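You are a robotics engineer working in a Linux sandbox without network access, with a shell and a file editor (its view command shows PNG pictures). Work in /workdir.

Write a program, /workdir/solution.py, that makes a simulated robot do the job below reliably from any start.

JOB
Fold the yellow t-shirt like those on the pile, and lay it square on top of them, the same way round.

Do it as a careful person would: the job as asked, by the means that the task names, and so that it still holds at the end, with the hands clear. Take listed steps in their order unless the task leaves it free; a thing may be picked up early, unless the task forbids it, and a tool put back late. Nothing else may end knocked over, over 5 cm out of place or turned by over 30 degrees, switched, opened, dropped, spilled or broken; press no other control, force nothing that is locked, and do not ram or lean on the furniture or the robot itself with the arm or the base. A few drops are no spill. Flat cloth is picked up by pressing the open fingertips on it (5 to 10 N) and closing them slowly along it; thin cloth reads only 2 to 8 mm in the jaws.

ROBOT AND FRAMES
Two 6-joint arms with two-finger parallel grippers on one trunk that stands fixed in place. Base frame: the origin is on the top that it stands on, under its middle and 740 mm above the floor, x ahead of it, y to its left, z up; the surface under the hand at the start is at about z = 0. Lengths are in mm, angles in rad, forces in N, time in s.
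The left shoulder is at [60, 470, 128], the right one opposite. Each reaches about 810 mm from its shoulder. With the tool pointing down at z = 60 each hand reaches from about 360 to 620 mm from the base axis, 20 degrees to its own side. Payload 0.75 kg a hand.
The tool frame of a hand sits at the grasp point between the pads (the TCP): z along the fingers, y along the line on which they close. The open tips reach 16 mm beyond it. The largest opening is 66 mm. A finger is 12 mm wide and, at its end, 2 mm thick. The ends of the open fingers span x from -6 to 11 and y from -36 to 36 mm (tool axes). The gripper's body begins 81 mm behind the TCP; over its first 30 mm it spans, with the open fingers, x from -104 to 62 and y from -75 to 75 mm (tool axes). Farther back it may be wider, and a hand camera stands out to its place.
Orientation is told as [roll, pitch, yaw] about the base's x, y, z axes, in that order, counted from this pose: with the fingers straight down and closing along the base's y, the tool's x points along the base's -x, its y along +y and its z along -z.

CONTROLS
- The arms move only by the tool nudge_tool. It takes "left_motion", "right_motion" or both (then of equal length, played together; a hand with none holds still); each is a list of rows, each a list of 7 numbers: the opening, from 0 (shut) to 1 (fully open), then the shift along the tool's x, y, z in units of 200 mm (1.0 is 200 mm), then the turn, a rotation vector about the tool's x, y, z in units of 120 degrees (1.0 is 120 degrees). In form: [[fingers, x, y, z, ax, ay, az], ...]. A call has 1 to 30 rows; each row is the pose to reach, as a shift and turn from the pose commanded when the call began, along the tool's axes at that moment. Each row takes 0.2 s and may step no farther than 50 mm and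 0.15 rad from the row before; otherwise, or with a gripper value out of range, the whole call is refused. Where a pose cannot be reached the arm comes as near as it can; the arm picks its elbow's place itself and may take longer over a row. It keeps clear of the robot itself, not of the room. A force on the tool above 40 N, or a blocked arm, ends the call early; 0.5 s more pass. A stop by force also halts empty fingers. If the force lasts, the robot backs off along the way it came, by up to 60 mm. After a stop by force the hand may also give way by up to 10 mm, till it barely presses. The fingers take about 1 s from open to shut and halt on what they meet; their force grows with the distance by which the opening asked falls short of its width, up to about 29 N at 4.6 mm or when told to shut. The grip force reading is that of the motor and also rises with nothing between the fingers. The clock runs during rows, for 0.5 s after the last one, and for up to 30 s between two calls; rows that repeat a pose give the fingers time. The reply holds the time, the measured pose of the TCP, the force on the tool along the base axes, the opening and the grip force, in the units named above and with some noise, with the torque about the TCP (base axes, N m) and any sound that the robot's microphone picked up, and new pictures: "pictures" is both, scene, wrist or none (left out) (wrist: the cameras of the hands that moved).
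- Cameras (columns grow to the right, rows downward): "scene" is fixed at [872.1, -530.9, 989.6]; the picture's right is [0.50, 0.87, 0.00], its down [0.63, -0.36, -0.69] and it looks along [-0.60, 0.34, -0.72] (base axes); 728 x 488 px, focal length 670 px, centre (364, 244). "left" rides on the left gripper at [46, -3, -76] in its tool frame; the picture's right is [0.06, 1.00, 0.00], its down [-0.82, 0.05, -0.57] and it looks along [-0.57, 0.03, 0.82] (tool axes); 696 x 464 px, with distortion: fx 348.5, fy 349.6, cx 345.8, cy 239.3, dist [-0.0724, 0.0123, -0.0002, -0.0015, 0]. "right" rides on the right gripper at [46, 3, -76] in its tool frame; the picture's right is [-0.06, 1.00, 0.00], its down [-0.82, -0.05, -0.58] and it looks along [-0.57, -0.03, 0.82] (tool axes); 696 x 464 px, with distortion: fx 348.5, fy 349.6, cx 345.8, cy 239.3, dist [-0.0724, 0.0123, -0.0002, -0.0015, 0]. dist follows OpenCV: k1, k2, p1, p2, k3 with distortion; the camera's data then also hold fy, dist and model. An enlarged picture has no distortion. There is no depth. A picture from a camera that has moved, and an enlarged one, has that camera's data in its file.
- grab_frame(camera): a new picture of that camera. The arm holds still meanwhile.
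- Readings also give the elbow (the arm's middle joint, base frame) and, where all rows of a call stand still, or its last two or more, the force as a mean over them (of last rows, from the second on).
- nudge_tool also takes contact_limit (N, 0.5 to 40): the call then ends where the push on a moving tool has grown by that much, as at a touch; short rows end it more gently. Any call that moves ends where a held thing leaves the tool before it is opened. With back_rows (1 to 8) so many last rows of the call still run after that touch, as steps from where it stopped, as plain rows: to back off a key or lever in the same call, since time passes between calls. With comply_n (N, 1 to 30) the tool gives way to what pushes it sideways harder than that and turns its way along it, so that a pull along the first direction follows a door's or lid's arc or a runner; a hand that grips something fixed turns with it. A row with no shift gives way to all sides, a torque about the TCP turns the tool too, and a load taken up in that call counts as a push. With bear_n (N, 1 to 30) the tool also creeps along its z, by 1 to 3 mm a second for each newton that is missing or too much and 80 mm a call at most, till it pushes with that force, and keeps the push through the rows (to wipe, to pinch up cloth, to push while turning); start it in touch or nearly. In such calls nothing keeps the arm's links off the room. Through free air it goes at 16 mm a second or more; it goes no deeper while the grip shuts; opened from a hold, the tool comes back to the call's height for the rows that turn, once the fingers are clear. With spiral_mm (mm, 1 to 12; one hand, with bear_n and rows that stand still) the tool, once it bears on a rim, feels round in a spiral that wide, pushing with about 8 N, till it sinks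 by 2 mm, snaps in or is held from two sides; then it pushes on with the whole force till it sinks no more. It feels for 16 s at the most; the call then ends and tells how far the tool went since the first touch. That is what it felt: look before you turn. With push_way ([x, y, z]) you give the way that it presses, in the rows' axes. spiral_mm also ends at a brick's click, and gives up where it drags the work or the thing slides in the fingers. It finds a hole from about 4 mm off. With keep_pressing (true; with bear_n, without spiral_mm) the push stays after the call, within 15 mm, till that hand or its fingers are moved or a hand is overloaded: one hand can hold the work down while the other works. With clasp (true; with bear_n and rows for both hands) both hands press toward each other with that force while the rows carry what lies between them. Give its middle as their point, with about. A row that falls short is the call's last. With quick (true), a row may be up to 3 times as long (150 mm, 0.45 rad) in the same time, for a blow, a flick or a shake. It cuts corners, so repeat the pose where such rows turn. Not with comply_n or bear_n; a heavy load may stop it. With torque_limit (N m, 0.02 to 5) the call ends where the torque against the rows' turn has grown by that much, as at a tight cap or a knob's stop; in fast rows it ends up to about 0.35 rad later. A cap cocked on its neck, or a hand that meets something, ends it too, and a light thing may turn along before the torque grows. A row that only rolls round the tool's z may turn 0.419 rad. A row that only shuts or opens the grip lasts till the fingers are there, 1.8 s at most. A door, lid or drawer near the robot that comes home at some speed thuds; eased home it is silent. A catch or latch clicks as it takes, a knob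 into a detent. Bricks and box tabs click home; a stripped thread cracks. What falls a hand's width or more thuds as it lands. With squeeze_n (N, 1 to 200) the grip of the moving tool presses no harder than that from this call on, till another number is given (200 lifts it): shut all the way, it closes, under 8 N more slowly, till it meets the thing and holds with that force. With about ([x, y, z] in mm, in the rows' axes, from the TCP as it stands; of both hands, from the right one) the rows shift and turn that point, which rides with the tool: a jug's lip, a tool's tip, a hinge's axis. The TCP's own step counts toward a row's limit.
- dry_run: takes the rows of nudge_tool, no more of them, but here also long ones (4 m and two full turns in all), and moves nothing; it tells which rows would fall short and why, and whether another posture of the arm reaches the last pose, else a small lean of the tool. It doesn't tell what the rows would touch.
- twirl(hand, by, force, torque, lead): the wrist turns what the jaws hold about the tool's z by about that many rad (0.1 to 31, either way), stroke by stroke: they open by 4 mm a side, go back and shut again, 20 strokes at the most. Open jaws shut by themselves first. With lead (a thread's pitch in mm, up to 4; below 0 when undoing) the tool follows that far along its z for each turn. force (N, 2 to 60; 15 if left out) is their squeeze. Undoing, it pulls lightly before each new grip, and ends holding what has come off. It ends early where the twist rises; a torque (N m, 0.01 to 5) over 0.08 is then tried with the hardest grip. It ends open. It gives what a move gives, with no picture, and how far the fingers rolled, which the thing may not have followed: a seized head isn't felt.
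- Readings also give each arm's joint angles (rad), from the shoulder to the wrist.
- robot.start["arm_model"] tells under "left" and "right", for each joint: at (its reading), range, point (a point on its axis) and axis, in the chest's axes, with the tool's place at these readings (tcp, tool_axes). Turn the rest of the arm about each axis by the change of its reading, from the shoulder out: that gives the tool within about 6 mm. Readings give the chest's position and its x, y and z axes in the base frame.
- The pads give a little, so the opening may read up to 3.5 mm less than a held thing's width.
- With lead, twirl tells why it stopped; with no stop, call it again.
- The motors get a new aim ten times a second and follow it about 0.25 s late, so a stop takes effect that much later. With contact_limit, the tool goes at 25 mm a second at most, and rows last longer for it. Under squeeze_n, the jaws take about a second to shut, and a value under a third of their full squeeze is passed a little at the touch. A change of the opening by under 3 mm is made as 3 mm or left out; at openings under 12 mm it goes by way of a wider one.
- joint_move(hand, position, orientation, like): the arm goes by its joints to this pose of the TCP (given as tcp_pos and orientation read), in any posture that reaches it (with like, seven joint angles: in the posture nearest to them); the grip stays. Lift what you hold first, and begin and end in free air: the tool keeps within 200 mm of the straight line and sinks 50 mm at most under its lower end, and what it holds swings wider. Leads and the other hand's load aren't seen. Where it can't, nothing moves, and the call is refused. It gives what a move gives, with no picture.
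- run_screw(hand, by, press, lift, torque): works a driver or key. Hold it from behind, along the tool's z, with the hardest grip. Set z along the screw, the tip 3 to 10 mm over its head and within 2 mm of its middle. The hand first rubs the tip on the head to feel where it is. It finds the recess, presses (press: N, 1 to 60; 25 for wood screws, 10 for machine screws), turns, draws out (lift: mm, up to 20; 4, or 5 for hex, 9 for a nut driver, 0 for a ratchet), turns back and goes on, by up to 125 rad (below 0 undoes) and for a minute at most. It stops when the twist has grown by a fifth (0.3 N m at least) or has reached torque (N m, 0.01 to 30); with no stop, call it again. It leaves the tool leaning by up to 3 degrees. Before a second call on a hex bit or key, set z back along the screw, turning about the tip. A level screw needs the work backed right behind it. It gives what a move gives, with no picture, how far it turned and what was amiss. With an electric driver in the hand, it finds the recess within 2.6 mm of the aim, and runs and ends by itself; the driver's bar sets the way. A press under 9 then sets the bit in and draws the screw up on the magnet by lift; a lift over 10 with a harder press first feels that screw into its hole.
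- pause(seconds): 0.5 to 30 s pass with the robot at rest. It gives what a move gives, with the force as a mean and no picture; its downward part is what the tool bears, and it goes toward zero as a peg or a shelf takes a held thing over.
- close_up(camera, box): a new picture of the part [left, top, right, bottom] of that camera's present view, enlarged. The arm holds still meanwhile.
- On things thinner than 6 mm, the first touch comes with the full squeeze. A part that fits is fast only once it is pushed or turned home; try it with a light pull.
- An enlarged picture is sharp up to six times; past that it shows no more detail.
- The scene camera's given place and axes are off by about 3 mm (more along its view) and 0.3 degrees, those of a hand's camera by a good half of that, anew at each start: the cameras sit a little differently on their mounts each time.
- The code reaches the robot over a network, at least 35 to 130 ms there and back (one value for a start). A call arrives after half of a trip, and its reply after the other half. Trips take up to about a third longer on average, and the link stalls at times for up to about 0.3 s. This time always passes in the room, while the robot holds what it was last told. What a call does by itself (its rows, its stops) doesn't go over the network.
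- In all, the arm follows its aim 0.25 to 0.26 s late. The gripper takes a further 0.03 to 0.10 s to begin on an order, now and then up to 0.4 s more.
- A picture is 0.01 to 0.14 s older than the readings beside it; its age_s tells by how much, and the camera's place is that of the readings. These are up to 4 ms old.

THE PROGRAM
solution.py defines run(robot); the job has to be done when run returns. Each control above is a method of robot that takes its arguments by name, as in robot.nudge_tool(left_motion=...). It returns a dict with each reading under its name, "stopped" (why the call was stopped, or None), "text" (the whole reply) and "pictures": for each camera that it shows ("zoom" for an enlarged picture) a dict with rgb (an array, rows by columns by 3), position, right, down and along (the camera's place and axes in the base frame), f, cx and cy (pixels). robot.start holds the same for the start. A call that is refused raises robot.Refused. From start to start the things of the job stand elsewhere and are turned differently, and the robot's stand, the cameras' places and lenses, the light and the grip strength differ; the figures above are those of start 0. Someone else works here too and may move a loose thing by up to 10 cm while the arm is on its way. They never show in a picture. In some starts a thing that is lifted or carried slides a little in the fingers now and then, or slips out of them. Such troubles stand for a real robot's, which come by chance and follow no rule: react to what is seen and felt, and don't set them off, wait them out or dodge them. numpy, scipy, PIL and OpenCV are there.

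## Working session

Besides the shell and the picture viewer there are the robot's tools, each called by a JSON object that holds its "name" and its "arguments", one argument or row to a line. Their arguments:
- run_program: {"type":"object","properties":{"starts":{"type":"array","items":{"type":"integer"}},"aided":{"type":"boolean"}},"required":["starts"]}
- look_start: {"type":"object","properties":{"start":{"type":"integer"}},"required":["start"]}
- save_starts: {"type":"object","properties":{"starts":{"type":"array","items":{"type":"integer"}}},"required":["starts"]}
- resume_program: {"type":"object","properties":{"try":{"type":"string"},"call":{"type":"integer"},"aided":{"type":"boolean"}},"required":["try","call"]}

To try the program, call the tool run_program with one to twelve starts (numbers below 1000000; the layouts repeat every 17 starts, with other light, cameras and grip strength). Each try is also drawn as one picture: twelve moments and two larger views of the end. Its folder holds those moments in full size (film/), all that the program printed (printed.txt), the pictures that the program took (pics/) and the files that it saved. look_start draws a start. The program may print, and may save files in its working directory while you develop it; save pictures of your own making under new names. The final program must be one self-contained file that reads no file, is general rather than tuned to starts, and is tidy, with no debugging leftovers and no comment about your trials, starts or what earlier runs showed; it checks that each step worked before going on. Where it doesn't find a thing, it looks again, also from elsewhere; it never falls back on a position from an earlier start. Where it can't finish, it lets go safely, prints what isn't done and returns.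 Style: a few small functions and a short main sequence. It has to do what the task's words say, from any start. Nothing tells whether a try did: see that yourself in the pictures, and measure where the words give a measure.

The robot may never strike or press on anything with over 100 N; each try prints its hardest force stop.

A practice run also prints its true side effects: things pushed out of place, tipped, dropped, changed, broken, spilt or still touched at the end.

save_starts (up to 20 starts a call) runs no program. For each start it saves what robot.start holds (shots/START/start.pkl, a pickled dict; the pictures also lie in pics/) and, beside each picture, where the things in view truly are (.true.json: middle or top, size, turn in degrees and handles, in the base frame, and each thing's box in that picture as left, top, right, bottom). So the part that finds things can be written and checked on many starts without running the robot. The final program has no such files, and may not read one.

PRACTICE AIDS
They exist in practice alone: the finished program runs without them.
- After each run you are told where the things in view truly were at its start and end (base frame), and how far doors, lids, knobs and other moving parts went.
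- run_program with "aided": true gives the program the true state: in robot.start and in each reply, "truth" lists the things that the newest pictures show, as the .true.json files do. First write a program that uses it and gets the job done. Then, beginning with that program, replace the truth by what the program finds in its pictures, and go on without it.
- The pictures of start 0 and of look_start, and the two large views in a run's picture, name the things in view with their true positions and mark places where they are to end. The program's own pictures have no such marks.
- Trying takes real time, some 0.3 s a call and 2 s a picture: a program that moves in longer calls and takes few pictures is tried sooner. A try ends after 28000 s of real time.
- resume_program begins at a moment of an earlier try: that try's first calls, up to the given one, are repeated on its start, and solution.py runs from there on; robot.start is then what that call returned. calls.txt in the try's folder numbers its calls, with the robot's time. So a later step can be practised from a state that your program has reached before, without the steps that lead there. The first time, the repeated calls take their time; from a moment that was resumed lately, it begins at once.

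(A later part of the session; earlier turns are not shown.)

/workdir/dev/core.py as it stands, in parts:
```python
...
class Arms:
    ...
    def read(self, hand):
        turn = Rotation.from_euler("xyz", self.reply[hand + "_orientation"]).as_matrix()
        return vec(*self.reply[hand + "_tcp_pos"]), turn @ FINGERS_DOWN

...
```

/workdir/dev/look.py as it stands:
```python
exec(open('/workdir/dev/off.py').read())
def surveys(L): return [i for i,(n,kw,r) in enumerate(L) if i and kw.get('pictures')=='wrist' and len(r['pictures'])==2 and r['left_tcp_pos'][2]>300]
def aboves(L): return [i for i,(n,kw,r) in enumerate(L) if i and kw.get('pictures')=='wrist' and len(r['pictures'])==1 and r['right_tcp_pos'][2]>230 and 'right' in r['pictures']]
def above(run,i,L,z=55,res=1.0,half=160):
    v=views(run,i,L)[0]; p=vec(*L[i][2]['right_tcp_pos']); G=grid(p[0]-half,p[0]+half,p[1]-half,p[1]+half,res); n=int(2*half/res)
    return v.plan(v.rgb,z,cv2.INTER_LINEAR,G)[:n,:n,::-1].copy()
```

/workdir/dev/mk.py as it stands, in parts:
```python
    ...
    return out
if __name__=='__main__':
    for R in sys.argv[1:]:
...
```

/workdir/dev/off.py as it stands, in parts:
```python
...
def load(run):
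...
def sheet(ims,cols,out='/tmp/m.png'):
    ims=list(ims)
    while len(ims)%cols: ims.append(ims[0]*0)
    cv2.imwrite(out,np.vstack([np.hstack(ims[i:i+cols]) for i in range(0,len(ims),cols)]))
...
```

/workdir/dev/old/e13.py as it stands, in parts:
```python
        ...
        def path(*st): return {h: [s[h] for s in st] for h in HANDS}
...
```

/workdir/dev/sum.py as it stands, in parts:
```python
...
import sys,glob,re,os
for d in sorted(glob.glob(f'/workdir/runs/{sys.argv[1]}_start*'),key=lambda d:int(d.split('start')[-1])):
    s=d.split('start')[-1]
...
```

```bash
cd /workdir; sed -n 780,1123p solution.py
```

```text
def holds_on_offer(mask, eyes, last, chance):
    """Pairs of corners, the best first: the hem's if they show, else sharp ones that hung free in the last hold.

    With each comes whether it is the hem, and whether the shirt, held so, would come down face down."""
    found = [c for c in corners(mask) if c[0][1] > eyes.pile_edge + 10 or not 190 < c[0][0] < 510]
    opened, inset = area(mask) > 110000, 15 if area(mask) > 50000 else 26
    options = []
    for left, right in ((a, b) for a in found for b in found if norm(a[0] - b[0]) > 160):
        free = [min(off_line(c[0], last), 300) if last else 100 for c in (left, right)]
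        keeps, flips = hem_likeness(mask, right[0], left[0]), hem_likeness(mask, left[0], right[0])
        hem = max(keeps, flips)
        if opened and eyes.print_shows and off_line(eyes.chest, (left[0], right[0])) < 190:
            hem *= 0.3
        wrong_way = hem > 0.5 and (opened or eyes.print_shows) and eyes.print_shows == (keeps > flips)
        hem *= max(free) > 90 or (opened and wrong_way)
        merit = (160 * (min(left[2], 0.7) + min(right[2], 0.7)) + 0.9 * min(norm(left[0] - right[0]), 300) + 30 * unit(left[0] - right[0])[1]
                 + 0.5 * sum(free) + 700 * hem * (hem > 0.25) - 70 * wrong_way + chance())
        ends = [c[0] + inset * c[1] for c in (left, right)]
        if hem > 0.5:
            inward = way(angle(left[0] - right[0]) + np.sign(keeps - flips) * np.pi / 2)
            ends = [end - 3 * inward + 5 * unit(end - other) for end, other in zip(ends, ends[::-1])]
        options.append((merit, ends, hem, wrong_way))
    return [option[1:] for option in sorted(options, key=lambda option: -option[0])]


def take_hold(arms, eyes, mask, last, chance):
    """Pinches the best pair of corners in reach; tells whether the hands need swapping."""
    for ends, hem, wrong_way in holds_on_offer(mask, eyes, last, chance):
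        aims = pair_aims(*ends)
        if aims:
            pinch(arms, aims, mask)
            return wrong_way
    raise Hitch("no two corners of the shirt are in reach")


def lift(arms, middle, turn):
    """Raises the pinched shirt till it hangs."""
    start, turned, width = span(arms)
    stations = [abreast(start + t * (middle - start), turned + t * (turn - turned), width, 80 + 400 * t) for t in (0.25, 0.5, 0.75, 1)]
    carry(arms, [{h: arms.aim[h].high(70) for h in HANDS}] + stations)


def stretch(arms):
    """Draws the hands apart till the cloth between them is taut; gives their distance."""
    width = span(arms)[2]
    for _ in range(12):
        check_hold(arms)
        arms.part(3.5)
        before, width = width, span(arms)[2]
        if width - before < 14 or width > 480:
            break
    return width - 7


def hang_and_lay(arms, pile_edge):
    """Lifts the pinched shirt, pulls it taut and draws it down flat, toward the robot; gives the held points."""
    lift(arms, vec(420, 20), 0)
    width = stretch(arms)
    y = max(15, pile_edge + 245) if width < 330 else max(0, pile_edge + width / 2 + 20)
    carry(arms, [abreast(vec(635 if width > 260 else 595, y), 0, width, 462)], step=35, rest=2)
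    set_down(arms, by_hand([abreast(vec(x, y), 0, width, z) for x, z in ((578, 380), (290, 90), (205, 13))]), 35)
    held = [arms.tips(hand)[:2] for hand in HANDS]
    release(arms, dict.fromkeys(HANDS, vec(-26, 0)))
    return held


def swap_hands(arms, eyes):
    """Sets the held hem down along x and takes each corner with the other hand, which turns the shirt over."""
    width = span(arms)[2]
    lift(arms, vec(350, 180), -np.pi / 2)
    set_down(arms, by_hand([abreast(vec(350, y), -np.pi / 2, width, z) for y, z in ((20, 150), (-60, 14))]), 35)
    ends = [arms.tips(hand)[:2] for hand in HANDS[::-1]]
    release(arms, dict.fromkeys(HANDS, vec(0, -22)))
    mask = eyes.shirt()
    found = [p + 14 * inward for p, inward, sharp in corners(mask) if sharp > 0.4]
    aims = pair_aims(*[min(found + [end], key=lambda p: norm(p - end) or 40) for end in ends])
    if not aims:
        raise Hitch("the hem is out of reach")
    pinch(arms, aims, mask)


def spread_out(arms, eyes, afresh):
    """Works the shirt flat, face up, its hem toward the robot; gives its mask and frame. With afresh it is laid anew in any case."""
    last, misses, near_misses, dice = None, 0, 0, np.random.default_rng(int(arms.reply["time_s"] * 10))
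    for done in range(ROUNDS):
        try:
            mask = eyes.shirt()
            spread = Spread(mask)
            flaw = max(spread.flaw, abs(spread.frame.local(eyes.chest)[1]) / 20) if eyes.print_shows else np.inf
            if flaw < 1 + 0.1 * near_misses and abs(spread.neck) < 18 + 2 * near_misses and (done or not afresh):
                return mask, spread.frame
            if flaw < 3:
                near_misses += 1
                last = None if near_misses % 2 else last
            if take_hold(arms, eyes, mask, last, lambda: dice.normal(0, 1 + 25 * misses + 6 * max(done - 6, 0))):
                swap_hands(arms, eyes)
            last, misses = hang_and_lay(arms, eyes.pile_edge), 0
        except Hitch as hitch:
            print("Trying again:", hitch)
            misses += 1
            let_go(arms)
    raise Hitch("the shirt would not lie flat")


# ---------------------------------------------------------------- folding

def tuck_side(arms, mask, frame, own, half, drag):
    """Lifts the shirt by both ends of a line half mm from its middle, and lays it down on the side that hangs from it."""
    other, flip, out = HANDS[own == "left"], vec(1, SIDE[own]), SIDE[own] * frame.axes[1]
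    points = frame.local(GRID[mask]) * flip
    top, bottom = (edge(points, 0, half - 5, half + 5, sense) for sense in (1, -1))
    pinch(arms, {own: pinch_aim(own, frame.world(vec(top - 14, half) * flip), frame.turn, 0, 0.45),
                 other: pinch_aim(other, frame.world(vec(bottom + 8, half - 15) * flip), frame.turn + SIDE[own] * 1.5, 0.4, 0.5)}, mask)
    ways = (-10, drag / 2 - 60, drag - 155, drag - 118, drag - 68, drag - 17, drag)
    paths = {}
    for hand, pull, heights in ((own, 3, (45, 125, 172, 134, 80, 28, 14)), (other, -3, (45, 120, 155, 98, 48, 24, 14))):
        start = arms.aim[hand].but(p=at(arms.tips(hand)[:2] + pull * frame.axes[0], 0))
        rolled = start if hand == own else start.but(lean=-0.6 * out)
        paths[hand] = [start.toward(rolled, roll).but(p=at(start.p[:2] + y * out, z))
                       for y, z, roll in zip(ways, heights, (0, 0.5, 1, 1, 0.9, 0.6, 0.6))]
    set_down(arms, paths, 25)
    release(arms, dict.fromkeys(HANDS, vec(0, 0)))


def middle_line(mask, frame, half_hem, chest):
    """The frame from the middle of the hem toward the neck, reckoned from the shirt's left side."""
    hem = frame.world((70, edge(frame.local(GRID[mask]), 1, 40, 100) - half_hem))
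    rough = Frame(hem, angle(chest - hem))
    aside = neck(rough.local(GRID[mask]))
    along = unit(rough.world((350, aside if abs(aside) < 60 else 0)) - hem)
    return Frame(hem - 70 * along, angle(along))


def fold_sides(arms, eyes, mask, frame, width, excess):
    """Tucks both sides under, leaving that width; gives the box round the strip.

    excess holds, for each side, how much too wide it has come out so far; the fold is set that much further in."""
    half, half_hem = width / 2 - 5, section(frame.local(GRID[mask]), 40, 100)[1] / 2
    for hand, drag in (("right", np.clip(frame.origin[1] + 5, 5, 70)), ("left", 6)):
        frame = middle_line(mask, frame, half_hem, eyes.chest)
        tuck_side(arms, mask, frame, hand, half - excess[hand], drag)
        mask = eyes.shirt(8)
    strip = Box(mask)
    collar = neck(strip.points)
    if strip.size[0] < 350 or strip.fill < 0.85 or abs(collar) > 40:
        raise Hitch("the sides did not fold under")
    for hand in HANDS:
        error = SIDE[hand] * (edge(strip.points, 1, 110, 170, SIDE[hand]) - collar) - half
        excess[hand] = np.clip(excess[hand] + 0.8 * (error - np.clip(error, -9, 11)), -8, 14)
    if not -35 < strip.size[1] - width < 20 or abs(collar) > 19:
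        raise Hitch("the sides did not fold under evenly")
    return strip


# ---------------------------------------------------------------- stacking

ROUNDED_OFF = vec(16, 11)  # what a folded shirt's rounded corners and its neck take off its box


def green(view):
    return painted([view], (GREEN,), PILE_TOP - 14)


def yellow(view):
    return painted([view], (YELLOW, RED), PILE_TOP + 11)


class Pile:
    """The folded shirts. Only the right hand reaches their place, so they are pushed nearer for a while."""

    def __init__(self, arms, eyes):
        self.arms, self.eyes = arms, eyes
        self.frame = self.home = None
        self.topped = False

    def find(self, place=None):
        """Looks for the pile, and round about if it isn't there."""
        if place is None:
            place = self.frame.origin if self.frame else vec(340, self.eyes.pile_edge - 95)
        others = [vec(370, y) for y in (-330, -500, -160)]
        for _ in range(7):
            view = self.eyes.from_above(np.clip(place, (280, -560), (460, -100)))
            mask = blob(green(view) | (yellow(view) & self.topped))
            if mask is not None:
                box = Box(mask)
                if norm(box.frame.origin - place) < 30:
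                    self.mask, self.frame = mask, Frame(box.frame.world((4, 0)), box.frame.turn)
                    if not self.topped:
                        self.size, self.collar_far = box.size + ROUNDED_OFF, abs(neck(box.points)) < 30
                    return
                place = box.frame.origin
            elif others:
                place = others.pop(0)
        raise Hitch("the pile is not to be seen")

    def push(self, goal):
        """One push sideways, with the right hand's open fingertips against the lowest shirt. They feel for the table first."""
        arms, sense = self.arms, np.sign(goal.origin[1] - self.frame.origin[1])

        def beside(frame, gap, z):
            p = frame.world((-4, -sense * (self.size[1] / 2 + 2 + gap)))
            return Aim(at(p, z), frame.turn + np.pi / 2, 0.15 * sense * frame.axes[1], 1.0)

        start = beside(self.frame, 30, 30)
        arms.park("left")
        arms.move({"right": [start.high(150), start]})
        press(arms, {"right": start}, 0)
        z = min(arms.tips("right")[2], 7) + 11
        arms.move({"right": [start.high(75), start]})
        arms.settle(["right"])
        arms.move({"right": [beside(self.frame, 25, z)]})
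        arms.move({"right": [beside(self.frame, 0, z), beside(goal, 0, z)]}, step=15)
        arms.move({"right": [beside(goal, 30, z + 6)]})

    def slide(self, goal, within=20):
        """Pushes till the pile lies there."""
        for pushes in range(6):
            if abs(goal.origin[1] - self.frame.origin[1]) < within + 2 * pushes:
                return
            with suppress(Hitch):
                self.push(goal)
            self.find(goal.origin)
        raise Hitch("the pile does not slide to where it is pushed")

    def bring(self, y):
        self.find()
        self.home = self.home or self.frame
        self.slide(Frame((min(self.home.origin[0], 335), y), self.home.turn), within=14)

    def put_back(self):
        """Pushes the pile home; where it arrives askew, it is pushed out a little and home again."""
        if self.home is None:
            return
        for _ in range(3):
            self.slide(self.home)
            if norm(self.frame.origin - self.home.origin) < 35 and abs(self.frame.turn - self.home.turn) < 0.35:
                return
            self.slide(Frame(self.home.origin + vec(0, 100), self.home.turn))
        self.slide(self.home)

    def inspect(self, slack):
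        """Makes sure that the yellow shirt lies neatly on top. slack (mm) is how near to the limits it may come."""
        view = self.eyes.from_above(self.frame.origin)
        mask = blob(yellow(view))
        if mask is None:
            raise Hitch("the shirt is not on the pile")
        top, both = Box(mask), blob(mask | green(view))
        sides, outer = (np.percentile(self.frame.local(GRID[m]), (0.3, 99.7), axis=0) for m in (mask, both))
        faults = {"is not of the pile's size": np.abs(top.size - self.size).max() > 25 - slack,
                  "is off the pile's edges": max(np.abs(np.abs(sides) - self.size / 2).max(), np.abs(outer - sides).max() + 5) > 25 - slack / 2,
                  "is not square": top.fill < 0.92,
                  "has something sticking out": max(top.jut(1, 1), top.jut(1, -1), top.jut(0, -1), top.jut(0, 1) - 7) > 15 - slack / 2,
                  "does not show its collar in the middle": abs(neck(top.points)) > 22 - slack or area(painted([view], (RED,), PILE_TOP + 20) & mask) < 1200,
                  "is not smooth": creases(view, top, PILE_TOP + 18) > 0.13}
        if any(faults.values()):
            raise Hitch("the folded shirt " + " and ".join(fault for fault, found in faults.items() if found))

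    def take_off(self):
        """Lifts the yellow shirt off the pile, if it lies there, and draws it down on the table."""
        arms = self.arms
        for _ in range(4 * self.topped):
            mask = yellow(self.eyes.from_above(self.frame.origin))
            on_pile = GRID[mask & np.all(np.abs(self.frame.local(GRID)) < self.size / 2 - 15, axis=-1)]
            if len(on_pile) < 100:
                self.topped = False
                return self.find()
            aim = pinch_aim("right", min(on_pile, key=lambda p: norm(p - self.frame.world((65, 55)))), 0.0, 0, 0.6)
            pinch(arms, {"right": aim}, mask, PILE_TOP + 9)
            arms.move({"right": [Aim(p, 0.6) for p in (at(self.frame.origin, 490), vec(220, 40, 470), vec(420, 40, 30))]}, step=30)
            release(arms, {"right": vec(20, 0)})
        if self.topped:
            raise Hitch("the shirt does not come off the pile")


def at_corners(frame, x, half, z, opening=0.0):
    """Both hands over a folded shirt, half mm to either side of the frame's x axis."""
    return {h: Aim(at(frame.world((x, SIDE[h] * half)), z), frame.turn - SIDE[h] * np.pi / 2, -SIDE[h] * lean * frame.axes[1], opening)
            for h, lean in zip(HANDS, (0.8, 0.65))}


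def lay_on_pile(arms, strip, pile):
    """Lifts the strip by two points of a line across it, so that it hangs double, and draws it down on the pile.

    While it hangs the hands are kept a little closer, lest the tucked sides swing out."""
    end = pile.size[0] / 2
    fold_x = edge(strip.points, 0, -80, 80) - 2 * end - 4
    (middle, width), (ahead, _) = (section(strip.points, fold_x + x - 20, fold_x + x + 20) for x in (0, 150))
    frame, half = Frame(strip.frame.world(middle), strip.frame.turn + angle(ahead - middle)), width / 2 - 43
    hover = at_corners(pile.frame, 30 - end, 75, PILE_TOP + 48, 0.75)
    arms.travel({h: [aim.high(170), aim] for h, aim in hover.items()}, rest=1, pictures="wrist")
    shifts = {h: drift(View(arms.reply["pictures"][h]), pile.mask, pile.frame.world((15 - end, SIDE[h] * 85)), PILE_TOP - 14, (GREEN,)) for h in HANDS}
    carry(arms, [{h: aim.high(150) for h, aim in hover.items()}])

    def over(x, z, closer=0):
        return {h: aim.but(p=aim.p + shifts[h]) for h, aim in at_corners(pile.frame, x, half - closer, PILE_TOP + z).items()}

    pinch(arms, at_corners(frame, 0, half, 0, 0.9), strip.mask, 3)
    pile.topped = True
    carry(arms, [at_corners(frame, 0, half, 110), at_corners(frame, 0, half - 7, 280), over(end - 3, 2 * end + 20, 7)], step=30, rest=3)
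    set_down(arms, by_hand([over(end - 9, 2 * end - 30, 7), over(end - 39, 2 * end - 57, 7), over(94 - end, 70), over(25 - end, 16)]), 20)
    arms.grip(HANDS, 0.6)
    carry(arms, [{h: arms.aim[h].but(p=arms.aim[h].p + at(-26 * pile.frame.axes[0], 4)) for h in HANDS}], step=15)
    carry(arms, [{h: arms.aim[h].but(p=arms.aim[h].p + vec(0, 40 * SIDE[h], 70)) for h in HANDS}])


def stack(arms, strip, pile, slack):
    """Brings the pile within reach of both hands, lays the shirt on it and pushes it back to its place."""
    pile.bring(min(-200, strip.frame.origin[1] - strip.size[1] / 2 - pile.size[1] / 2 - 24))
    lay_on_pile(arms, strip, pile)
    pile.inspect(slack)
    pile.put_back()
    pile.inspect(slack - 2)


# ---------------------------------------------------------------- the job

def run(robot):
    arms = Arms(robot)
    eyes = Eyes(arms)
    pile = Pile(arms, eyes)
    excess = dict.fromkeys(HANDS, 0.0)
    for attempt in range(ATTEMPTS):
        try:
            pile.take_off()
            pile.put_back()
            mask, frame = spread_out(arms, eyes, afresh=attempt > 0)
            pile.find()
            strip = fold_sides(arms, eyes, mask, frame, pile.size[1], excess)
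            stack(arms, strip, pile, slack=max(5 - attempt, 2))
            print("The yellow shirt lies folded on the pile." if pile.collar_far else
                  "Not done: the yellow shirt lies on the pile, but may not lie the same way round.")
            return
        except Exception as trouble:
            print("That attempt failed:", trouble)
            let_go(arms)
        if arms.reply["time_s"] > PATIENCE:
            break
    print("Not done: the yellow shirt does not lie neatly folded on the pile.")
    try:
        pile.put_back()
    except Hitch as hitch:
        print("Not done: the pile is not back in its place, as", hitch)
```

```bash
cd /workdir; cp solution.py dev/final_053.py
```

```text
(no output)
```

{"name": "run_program", "arguments": {
  "starts": [1000,1001,1002,1003,1004,1005,1006,1007,1008,1009,1010,1011],
  "aided": false
}}

```text
start 1000: the program ran to its end; ended at 1389 s after 546 calls; force stops 1, the hardest at 40 N; side effects: none; picture: runs/053_start1000/film.png
truly, at the start (base frame, mm): yellow t-shirt middle [329.0, -153.0, 22.0], its own corners (two of the hem, then the upper outer ends) [[278.0, -175.0, 3.0], [334.0, -148.0, 2.0], [360.0, -216.0, 1.0], [289.0, -37.0, 2.0]], the middle of its top edge [376.0, -120.0, 2.0], 22% lying open; folded green t-shirt middle [321.0, -485.0, 31.0], turned -89.0 degrees; folded white t-shirt middle [320.0, -493.0, 10.0], turned -91.0 degrees; wicker basket middle [590.0, 380.0, 35.0], turned -6.0 degrees
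truly, at the end (base frame, mm): yellow t-shirt middle [298.0, -496.0, 56.0], its own corners (two of the hem, then the upper outer ends) [[342.0, -458.0, 49.0], [308.0, -567.0, 46.0], [329.0, -594.0, 41.0], [373.0, -526.0, 48.0]], the middle of its top edge [426.0, -498.0, 42.0], 32% lying open; folded green t-shirt middle [309.0, -496.0, 31.0], turned -97.0 degrees; folded white t-shirt middle [316.0, -494.0, 10.0], turned -94.0 degrees
That attempt failed: the folded shirt has something sticking out
Trying again: stopped in row 19 (left hand): the held thing left the tool; the commanded pose is now the measured one
Trying again: stopped in row 2 (right hand): the force on the tool passed its limit at 40 N (the readings are from after the stop); the commanded pose is now the measured one
Trying again: a pinch missed the cloth
That attempt failed: the shirt would not lie flat
The yellow shirt lies folded on the pile.

start 1001: the program ran to its end; ended at 1370 s after 534 calls; force stops 0; side effects: none; picture: runs/053_start1001/film.png
truly, at the start (base frame, mm): yellow t-shirt middle [313.0, 64.0, 22.0], its own corners (two of the hem, then the upper outer ends) [[261.0, 43.0, 3.0], [318.0, 69.0, 2.0], [342.0, 0.0, 1.0], [276.0, 181.0, 2.0]], the middle of its top edge [361.0, 96.0, 2.0], 22% lying open; folded green t-shirt middle [321.0, -335.0, 31.0], turned -89.0 degrees; folded white t-shirt middle [320.0, -343.0, 10.0], turned -91.0 degrees
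truly, at the end (base frame, mm): yellow t-shirt middle [323.0, -341.0, 55.0], its own corners (two of the hem, then the upper outer ends) [[381.0, -275.0, 49.0], [349.0, -431.0, 66.0], [409.0, -347.0, 46.0], [394.0, -366.0, 57.0]], the middle of its top edge [446.0, -333.0, 40.0], 30% lying open; folded green t-shirt middle [328.0, -345.0, 31.0], turned -90.0 degrees; folded white t-shirt middle [331.0, -336.0, 10.0], turned -89.0 degrees
Trying again: the cloth slipped from a hand
That attempt failed: the folded shirt is not of the pile's size and does not show its collar in the middle and is not smooth
Trying again: stopped in row 12 (left hand): the held thing left the tool; the commanded pose is now the measured one
The yellow shirt lies folded on the pile.

start 1002: the program ran to its end; ended at 1170 s after 436 calls; force stops 0; side effects: none; picture: runs/053_start1002/film.png
truly, at the start (base frame, mm): yellow t-shirt middle [386.0, -5.0, 22.0], its own corners (two of the hem, then the upper outer ends) [[334.0, -25.0, 3.0], [391.0, 0.0, 2.0], [415.0, -69.0, 1.0], [350.0, 112.0, 2.0]], the middle of its top edge [434.0, 27.0, 2.0], 22% lying open; folded green t-shirt middle [321.0, -335.0, 31.0], turned -89.0 degrees; folded white t-shirt middle [320.0, -343.0, 10.0], turned -91.0 degrees
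truly, at the end (base frame, mm): yellow t-shirt middle [305.0, -348.0, 55.0], its own corners (two of the hem, then the upper outer ends) [[366.0, -334.0, 45.0], [321.0, -424.0, 59.0], [384.0, -364.0, 55.0], [380.0, -367.0, 57.0]], the middle of its top edge [428.0, -344.0, 43.0], 30% lying open; folded green t-shirt middle [318.0, -342.0, 31.0], turned -92.0 degrees; folded white t-shirt middle [322.0, -343.0, 10.0], turned -92.0 degrees
That attempt failed: the folded shirt has something sticking out
Trying again: the cloth slipped from a hand
That attempt failed: the folded shirt is not smooth
The yellow shirt lies folded on the pile.

start 1003: the program ran to its end; ended at 286 s after 112 calls; force stops 0; side effects: none; picture: runs/053_start1003/film.png
truly, at the start (base frame, mm): yellow t-shirt middle [262.0, -155.0, 22.0], its own corners (two of the hem, then the upper outer ends) [[236.0, -204.0, 3.0], [261.0, -148.0, 2.0], [325.0, -184.0, 1.0], [156.0, -91.0, 2.0]], the middle of its top edge [276.0, -99.0, 2.0], 22% lying open; folded green t-shirt middle [321.0, -485.0, 31.0], turned -89.0 degrees; folded white t-shirt middle [320.0, -493.0, 10.0], turned -91.0 degrees
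truly, at the end (base frame, mm): yellow t-shirt middle [313.0, -496.0, 58.0], its own corners (two of the hem, then the upper outer ends) [[353.0, -414.0, 43.0], [345.0, -580.0, 52.0], [377.0, -496.0, 49.0], [361.0, -484.0, 43.0]], the middle of its top edge [432.0, -494.0, 43.0], 31% lying open; folded green t-shirt middle [322.0, -494.0, 31.0], turned -90.0 degrees; folded white t-shirt middle [323.0, -494.0, 10.0], turned -90.0 degrees
The yellow shirt lies folded on the pile.

start 1004: the program ran to its end; ended at 245 s after 101 calls; force stops 0; side effects: none; picture: runs/053_start1004/film.png
truly, at the start (base frame, mm): yellow t-shirt middle [349.0, 70.0, 22.0], its own corners (two of the hem, then the upper outer ends) [[330.0, 18.0, 3.0], [348.0, 77.0, 2.0], [416.0, 49.0, 1.0], [237.0, 121.0, 2.0]], the middle of its top edge [357.0, 127.0, 2.0], 22% lying open; folded green t-shirt middle [371.0, -285.0, 31.0], turned -89.0 degrees; folded white t-shirt middle [370.0, -293.0, 10.0], turned -91.0 degrees
truly, at the end (base frame, mm): yellow t-shirt middle [359.0, -294.0, 56.0], its own corners (two of the hem, then the upper outer ends) [[406.0, -250.0, 52.0], [394.0, -378.0, 42.0], [410.0, -316.0, 43.0], [434.0, -309.0, 43.0]], the middle of its top edge [481.0, -305.0, 42.0], 31% lying open; folded green t-shirt middle [367.0, -286.0, 31.0], turned -92.0 degrees; folded white t-shirt middle [367.0, -288.0, 10.0], turned -92.0 degrees
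The yellow shirt lies folded on the pile.

start 1005: the program ran to its end; ended at 252 s after 96 calls; force stops 0; side effects: none; picture: runs/053_start1005/film.png
truly, at the start (base frame, mm): yellow t-shirt middle [309.0, -148.0, 22.0], its own corners (two of the hem, then the upper outer ends) [[260.0, -174.0, 3.0], [313.0, -142.0, 2.0], [346.0, -208.0, 1.0], [258.0, -36.0, 2.0]], the middle of its top edge [353.0, -110.0, 2.0], 22% lying open; folded green t-shirt middle [321.0, -485.0, 31.0], turned -89.0 degrees; folded white t-shirt middle [320.0, -493.0, 10.0], turned -91.0 degrees
truly, at the end (base frame, mm): yellow t-shirt middle [302.0, -484.0, 58.0], its own corners (two of the hem, then the upper outer ends) [[357.0, -450.0, 58.0], [354.0, -521.0, 46.0], [354.0, -474.0, 43.0], [380.0, -508.0, 54.0]], the middle of its top edge [431.0, -500.0, 36.0], 29% lying open; folded green t-shirt middle [309.0, -491.0, 31.0], turned -97.0 degrees; folded white t-shirt middle [309.0, -494.0, 10.0], turned -97.0 degrees
The yellow shirt lies folded on the pile.

start 1006: the program ran to its end; ended at 2334 s after 885 calls; force stops 0; side effects: none; picture: runs/053_start1006/film.png
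truly, at the start (base frame, mm): yellow t-shirt middle [286.0, -7.0, 22.0], its own corners (two of the hem, then the upper outer ends) [[253.0, -51.0, 3.0], [287.0, 0.0, 2.0], [344.0, -47.0, 1.0], [194.0, 74.0, 2.0]], the middle of its top edge [310.0, 45.0, 2.0], 22% lying open; folded green t-shirt middle [321.0, -335.0, 31.0], turned -89.0 degrees; folded white t-shirt middle [320.0, -343.0, 10.0], turned -91.0 degrees; wicker basket middle [590.0, 530.0, 35.0], turned -6.0 degrees
truly, at the end (base frame, mm): yellow t-shirt middle [309.0, -339.0, 57.0], its own corners (two of the hem, then the upper outer ends) [[366.0, -307.0, 55.0], [370.0, -392.0, 43.0], [366.0, -315.0, 43.0], [392.0, -344.0, 54.0]], the middle of its top edge [430.0, -357.0, 38.0], 29% lying open; folded green t-shirt middle [314.0, -330.0, 31.0], turned -94.0 degrees; folded white t-shirt middle [320.0, -333.0, 10.0], turned -94.0 degrees
That attempt failed: the folded shirt is not of the pile's size and is not smooth
That attempt failed: the folded shirt is not smooth
That attempt failed: the folded shirt does not show its collar in the middle
That attempt failed: the folded shirt is not smooth
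That attempt failed: the folded shirt does not show its collar in the middle and is not smooth
The yellow shirt lies folded on the pile.

start 1007: the program ran to its end; ended at 688 s after 271 calls; force stops 0; side effects: none; picture: runs/053_start1007/film.png
truly, at the start (base frame, mm): yellow t-shirt middle [271.0, -46.0, 22.0], its own corners (two of the hem, then the upper outer ends) [[220.0, -70.0, 3.0], [275.0, -40.0, 2.0], [304.0, -108.0, 1.0], [227.0, 69.0, 2.0]], the middle of its top edge [317.0, -11.0, 2.0], 22% lying open; folded green t-shirt middle [321.0, -385.0, 31.0], turned -89.0 degrees; folded white t-shirt middle [320.0, -393.0, 10.0], turned -91.0 degrees
truly, at the end (base frame, mm): yellow t-shirt middle [326.0, -385.0, 57.0], its own corners (two of the hem, then the upper outer ends) [[358.0, -357.0, 54.0], [365.0, -402.0, 51.0], [385.0, -351.0, 43.0], [416.0, -413.0, 44.0]], the middle of its top edge [451.0, -397.0, 39.0], 29% lying open; folded green t-shirt middle [332.0, -382.0, 31.0], turned -90.0 degrees; folded white t-shirt middle [332.0, -383.0, 10.0], turned -90.0 degrees
Trying again: the cloth slipped from a hand
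Trying again: stopped in row 3 (right hand): the held thing left the tool; the commanded pose is now the measured one
The yellow shirt lies folded on the pile.

start 1008: the program ran to its end; ended at 316 s after 120 calls; force stops 0; side effects: none; picture: runs/053_start1008/film.png
truly, at the start (base frame, mm): yellow t-shirt middle [363.0, -119.0, 22.0], its own corners (two of the hem, then the upper outer ends) [[333.0, -166.0, 3.0], [363.0, -112.0, 2.0], [424.0, -153.0, 1.0], [264.0, -46.0, 2.0]], the middle of its top edge [383.0, -64.0, 2.0], 22% lying open; folded green t-shirt middle [321.0, -485.0, 31.0], turned -89.0 degrees; folded white t-shirt middle [320.0, -493.0, 10.0], turned -91.0 degrees
truly, at the end (base frame, mm): yellow t-shirt middle [315.0, -486.0, 57.0], its own corners (two of the hem, then the upper outer ends) [[342.0, -458.0, 53.0], [373.0, -543.0, 54.0], [370.0, -493.0, 43.0], [400.0, -509.0, 50.0]], the middle of its top edge [437.0, -492.0, 42.0], 29% lying open; folded green t-shirt middle [324.0, -490.0, 31.0], turned -90.0 degrees; folded white t-shirt middle [322.0, -491.0, 10.0], turned -91.0 degrees
The yellow shirt lies folded on the pile.

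start 1009: the program ran to its end; ended at 2250 s after 904 calls; force stops 0; side effects: none; picture: runs/053_start1009/film.png
truly, at the start (base frame, mm): yellow t-shirt middle [347.0, 53.0, 22.0], its own corners (two of the hem, then the upper outer ends) [[308.0, 13.0, 3.0], [349.0, 60.0, 2.0], [400.0, 7.0, 1.0], [266.0, 145.0, 2.0]], the middle of its top edge [378.0, 102.0, 2.0], 22% lying open; folded green t-shirt middle [321.0, -335.0, 31.0], turned -89.0 degrees; folded white t-shirt middle [320.0, -343.0, 10.0], turned -91.0 degrees
truly, at the end (base frame, mm): yellow t-shirt middle [294.0, -343.0, 52.0], its own corners (two of the hem, then the upper outer ends) [[367.0, -326.0, 58.0], [297.0, -444.0, 10.0], [351.0, -400.0, 48.0], [370.0, -352.0, 53.0]], the middle of its top edge [416.0, -352.0, 43.0], 34% lying open; folded green t-shirt middle [308.0, -339.0, 31.0], turned -100.0 degrees; folded white t-shirt middle [311.0, -339.0, 10.0], turned -97.0 degrees
That attempt failed: the folded shirt is not smooth
That attempt failed: the folded shirt is off the pile's edges and is not smooth
That attempt failed: the folded shirt is not smooth
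That attempt failed: the folded shirt is not of the pile's size and does not show its collar in the middle and is not smooth
That attempt failed: the folded shirt is not of the pile's size and is off the pile's edges and is not smooth
Not done: the yellow shirt does not lie neatly folded on the pile.

start 1010: the program ran to its end; ended at 900 s after 345 calls; force stops 0; side effects: none; picture: runs/053_start1010/film.png
truly, at the start (base frame, mm): yellow t-shirt middle [311.0, -46.0, 22.0], its own corners (two of the hem, then the upper outer ends) [[278.0, -91.0, 3.0], [311.0, -39.0, 2.0], [369.0, -84.0, 1.0], [216.0, 33.0, 2.0]], the middle of its top edge [333.0, 7.0, 2.0], 21% lying open; folded green t-shirt middle [321.0, -335.0, 31.0], turned -89.0 degrees; folded white t-shirt middle [320.0, -343.0, 10.0], turned -91.0 degrees
truly, at the end (base frame, mm): yellow t-shirt middle [308.0, -334.0, 57.0], its own corners (two of the hem, then the upper outer ends) [[351.0, -304.0, 55.0], [342.0, -387.0, 51.0], [387.0, -340.0, 45.0], [396.0, -320.0, 59.0]], the middle of its top edge [428.0, -356.0, 42.0], 30% lying open; folded green t-shirt middle [317.0, -330.0, 31.0], turned -95.0 degrees; folded white t-shirt middle [317.0, -336.0, 10.0], turned -95.0 degrees
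That attempt failed: the folded shirt does not show its collar in the middle and is not smooth
The yellow shirt lies folded on the pile.

start 1011: the program ran to its end; ended at 1675 s after 638 calls; force stops 0; side effects: none; picture: runs/053_start1011/film.png
truly, at the start (base frame, mm): yellow t-shirt middle [348.0, -79.0, 22.0], its own corners (two of the hem, then the upper outer ends) [[302.0, -110.0, 3.0], [351.0, -73.0, 2.0], [390.0, -135.0, 1.0], [287.0, 28.0, 2.0]], the middle of its top edge [388.0, -37.0, 2.0], 22% lying open; folded green t-shirt middle [371.0, -485.0, 31.0], turned -89.0 degrees; folded white t-shirt middle [370.0, -493.0, 10.0], turned -91.0 degrees
truly, at the end (base frame, mm): yellow t-shirt middle [344.0, -479.0, 57.0], its own corners (two of the hem, then the upper outer ends) [[381.0, -416.0, 64.0], [387.0, -552.0, 43.0], [393.0, -477.0, 43.0], [418.0, -509.0, 54.0]], the middle of its top edge [454.0, -498.0, 43.0], 30% lying open; folded green t-shirt middle [355.0, -480.0, 31.0], turned -102.0 degrees; folded white t-shirt middle [354.0, -484.0, 10.0], turned -99.0 degrees
That attempt failed: the sides did not fold under evenly
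That attempt failed: the folded shirt is not smooth
Trying again: the cloth slipped from a hand
That attempt failed: the folded shirt is not smooth
The yellow shirt lies folded on the pile.
```

```bash
cd /workdir; ls runs/053_start1000 runs/053_start1000/film; ls runs/053_start1000/pics | tail -5; cat dev/topm.py; cat dev/off.py | head -60
```

```text
runs/053_start1000:
calls.txt
film
film.png
pics
printed.txt
solution.py

runs/053_start1000/film:
00_0s.png
01_41s.png
02_99s.png
03_146s.png
04_208s.png
05_337s.png
06_470s.png
07_731s.png
08_859s.png
09_1005s.png
10_1240s.png
11_1389s.png
597_right.png
605_right.json
605_right.png
606_right.json
606_right.png
"""topm.py RUN...: tops with their measures"""
exec(open('/workdir/dev/look.py').read())
import re
ims=[]
for d in sorted(sum([glob.glob(f'/workdir/runs/{r}_start*') for r in sys.argv[1:]],[])):
    L=load(d); n=0; seen=False
    for l in open(d+'/log.txt'):
        if re.match(r'\d+ ',l): n=int(l.split()[0])
        if l.startswith('## V'): seen=False; var=l.split()[2]
        if l.startswith('## top') and not seen:
            seen=True
            V=views(d,n,L); v=V[0]; m=blob(painted(V,(YELLOW,RED),53)); b=Box(m); t=truth(L,n)
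            G=b.frame.world(grid(-140,140,-140,140,1.25)); im=v.plan(v.rgb,60,cv2.INTER_LINEAR,G); k=v.plan(v.kind,60,grid=G)
            g=cv2.GaussianBlur(im[...,1].astype(np.float32),(0,0),2); loc=grid(-140,140,-140,140,1.25)
            ok=(cv2.erode((k==YELLOW).astype(np.uint8),disc(8))>0)&(loc[...,0]<b.size[0]/2-60)
            g2=np.where(k==YELLOW,g,np.median(g[ok])).astype(np.float32); dip=cv2.morphologyEx(g2,cv2.MORPH_BLACKHAT,disc(12))/g2
            im=im[...,::-1].copy()
            for j,s in enumerate((f"{d[-3:]} V{var} z{t['top_z']:.0f} dip{np.percentile(dip[ok],98)*100:.0f}",f"{b.size[0]:.0f}x{b.size[1]:.0f} f{b.fill:.2f} n{neck(b.points):.0f}",str([round(b.jut(a,s)) for a,s in ((1,1),(1,-1),(0,-1),(0,1))]))):
                cv2.putText(im,s,(3,(11,206,220)[j]),0,.42,(0,0,0),1,cv2.LINE_AA)
            ims.append(im)
sheet(ims,7)
for _f in ('core','vision','shapes'): exec(open(f'/workdir/dev/{_f}.py').read())
import pickle,time,glob,os,sys
np.set_printoptions(precision=1,suppress=True,linewidth=200)
def load(run):
    run='/workdir/runs/'+run if not run.startswith('/') else run
    L=pickle.load(open(run+'/log.pkl','rb'))
    n=sorted({int(os.path.basename(f)[:3]) for f in glob.glob(run+'/pics/*.png')}); k=0
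    for _,_,r in L:
        if r.get('pictures'):
            for c,p in r['pictures'].items(): p['file']=f"{run}/pics/{n[k]:03d}_{c}.png"
            k+=1
    return L
def pic(L,i,c):
    p=dict(L[i][2]['pictures'][c]); p['rgb']=cv2.imread(p['file'])[...,::-1].copy(); return p
def seams_of(run):
    s=int(run.split('start')[-1])%17; d=pickle.load(open(f'/workdir/shots/{s}/start.pkl','rb'))
    se=find_seams(View(d['pictures']['scene'])); return level([View(d['pictures'][c]) for c in HANDS],se,True)
def grid(x0,x1,y0,y1,res): return np.stack(np.meshgrid(np.arange(x1,x0,-res),np.arange(y1,y0,-res),indexing='ij'),-1)
def mosaic(views,G,z=4):
    acc=np.zeros((*G.shape[:2],3)); w=np.zeros(G.shape[:2])
    for v in views:
        ok=cv2.erode(((v.kind!=DARK)&(v.kind!=0)).astype(np.uint8)|cv2.morphologyEx(((v.kind!=DARK)&(v.kind!=0)).astype(np.uint8),cv2.MORPH_CLOSE,disc(3)),disc(2))
        k=v.plan(ok,z,grid=G)*(np.linalg.norm(np.dstack([G,0*G[...,0]])-v.place,axis=2)/500)**-8+1e-9*v.plan(ok*0+1,z,grid=G)
        acc+=v.plan(v.rgb,z,cv2.INTER_LINEAR,G)*k[...,None]; w+=k
    return (acc/np.maximum(w,1e-12)[...,None])[...,::-1].astype(np.uint8).copy()
def truth(L,i):
    for _,_,r in L[i::-1]:
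        for t in r.get('truth',[]):
            if 'yellow' in t['name']: return t
def mark(m,G,p,col=(0,0,255),r=3):
    res=G[0,0,0]-G[1,0,0]; cv2.circle(m,(int(round((G[0,0,1]-p[1])/res)),int(round((G[0,0,0]-p[0])/res))),r,col,1,cv2.LINE_AA)
def topview(run,i,G,cams=HANDS,L=None):
    L=L or load(run); vs=[View(pic(L,i,c)) for c in cams if c in L[i][2]['pictures']]; level(vs,seams_of(run))
    m=mosaic(vs,G); t=truth(L,i)
    if t:
        for p in t['own_corners']+[t['neck']]: mark(m,G,p)
    cv2.putText(m,f"{run} {i}",(3,12),0,.4,(0,0,255),1,cv2.LINE_AA); return m
def looks(L): return [i for i,(n,kw,r) in enumerate(L) if 'right' in r.get('pictures',{}) and 'left' in r['pictures'] and i and abs(r['right_tcp_pos'][2]-410)<15 and abs(r['right_tcp_pos'][0]-200)<15]
def sheet(ims,cols,out='/tmp/m.png'):
    ims=list(ims)
    while len(ims)%cols: ims.append(ims[0]*0)
    cv2.imwrite(out,np.vstack([np.hstack(ims[i:i+cols]) for i in range(0,len(ims),cols)]))
def views(run,i,L=None):
    L=L or load(run); vs=[View(pic(L,i,c)) for c in HANDS if c in L[i][2]['pictures']]; level(vs,seams_of(run)); return vs
def px(G,p): res=G[0,0,0]-G[1,0,0]; return (int(round((G[0,0,1]-p[1])/res)),int(round((G[0,0,0]-p[0])/res)))
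def poly(m,G,pts,col): cv2.polylines(m,[np.array([px(G,p) for p in pts])],True,col,1,cv2.LINE_AA)
```

```bash
cd /workdir
cat > dev/fin.py <<'EOF'
"""fin.py RUN [all]: tops from the pictures of a final run (no log needed)"""
exec(open('/workdir/dev/off.py').read())
import json
def jpic(f):
    j=json.load(open(f[:-4]+'.json')); j['rgb']=cv2.imread(f)[...,::-1].copy(); return j
if __name__=='__main__':
    ims=[]
    for d in sorted(glob.glob(f'/workdir/runs/{sys.argv[1]}_start*')):
        f=sorted(glob.glob(d+'/pics/*_right.png'),key=lambda f:int(os.path.basename(f).split('_')[0]))[-1]
        im=cv2.imread(f)[60:400,150:550].copy(); cv2.putText(im,d[-4:],(3,14),0,.5,(0,0,255),1,cv2.LINE_AA); ims.append(im)
    sheet(ims,4)
EOF
rm -f /tmp/m.png; python3 dev/fin.py 053; cat runs/053_start1003/pics/$(ls runs/053_start1003/pics | grep json | tail -1); head -c 1500 runs/053_start1003/calls.txt
```

```text
{"position": [318.5, -500.1, 501.3], "right": [-0.5243, -0.8508, -0.0338], "down": [-0.8473, 0.5173, 0.1204], "along": [-0.0851, 0.0918, -0.9922], "f": 348.5, "cx": 345.8, "cy": 239.3, "fy": 349.6, "dist": [-0.0724, 0.0123, -0.0002, -0.0015, 0], "model": "radial", "age_s": 0.017}1 2.6 s nudge_tool
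2 7.7 s nudge_tool
3 10.0 s nudge_tool
4 10.9 s nudge_tool
5 16.7 s nudge_tool
6 20.5 s nudge_tool
7 22.5 s nudge_tool
8 24.4 s nudge_tool
9 26.4 s nudge_tool
10 28.5 s nudge_tool
11 30.4 s nudge_tool
12 32.4 s nudge_tool
13 34.4 s nudge_tool
14 36.3 s nudge_tool
15 38.3 s nudge_tool
16 41.3 s nudge_tool
17 45.7 s nudge_tool
18 46.5 s nudge_tool
19 47.8 s nudge_tool
20 49.8 s nudge_tool
21 53.0 s nudge_tool
22 57.5 s nudge_tool
23 59.7 s nudge_tool
24 60.7 s nudge_tool
25 62.0 s nudge_tool
26 65.5 s nudge_tool
27 67.5 s nudge_tool
28 69.5 s nudge_tool
29 71.8 s nudge_tool
30 76.3 s nudge_tool
31 77.0 s nudge_tool
32 78.2 s nudge_tool
33 80.1 s nudge_tool
34 83.3 s nudge_tool
35 89.5 s nudge_tool
36 91.3 s nudge_tool
37 92.7 s nudge_tool
38 94.2 s nudge_tool
39 99.9 s nudge_tool
40 106.6 s nudge_tool
41 108.8 s nudge_tool
42 112.6 s nudge_tool
43 113.5 s nudge_tool
44 114.6 s nudge_tool
45 116.5 s nudge_tool
46 122.4 s nudge_tool
47 129.9 s nudge_tool
48 131.2 s nudge_tool
49 133.0 s nudge_tool
50 133.9 s nudge_tool
51 135.3 s nudge_tool
52 139.1 s nudge_tool
53 141.1 s nudge_tool
54 143.0 s nudge_tool
55 145.4 s nudge_tool
56 149.8 s nudge_tool
57 150.6 s nudge_tool
58 151.7 s nudge_tool
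59 153.7 s nudge_tool
60 156.9 s nudge_tool
61 158.9 s nudge_tool
62 163.6 s nudge_tool
63 169.3 s nudge_tool
64 171.0 s nudge_tool
65 172.0 s nudge_tool
66 177.7 s nudge_tool
67 182.2 s nudge_tool
68 183.0 s nudge_tool
69 184.2 s nudge_tool
70 185.7 s nudge_tool
71 189.4 s
```

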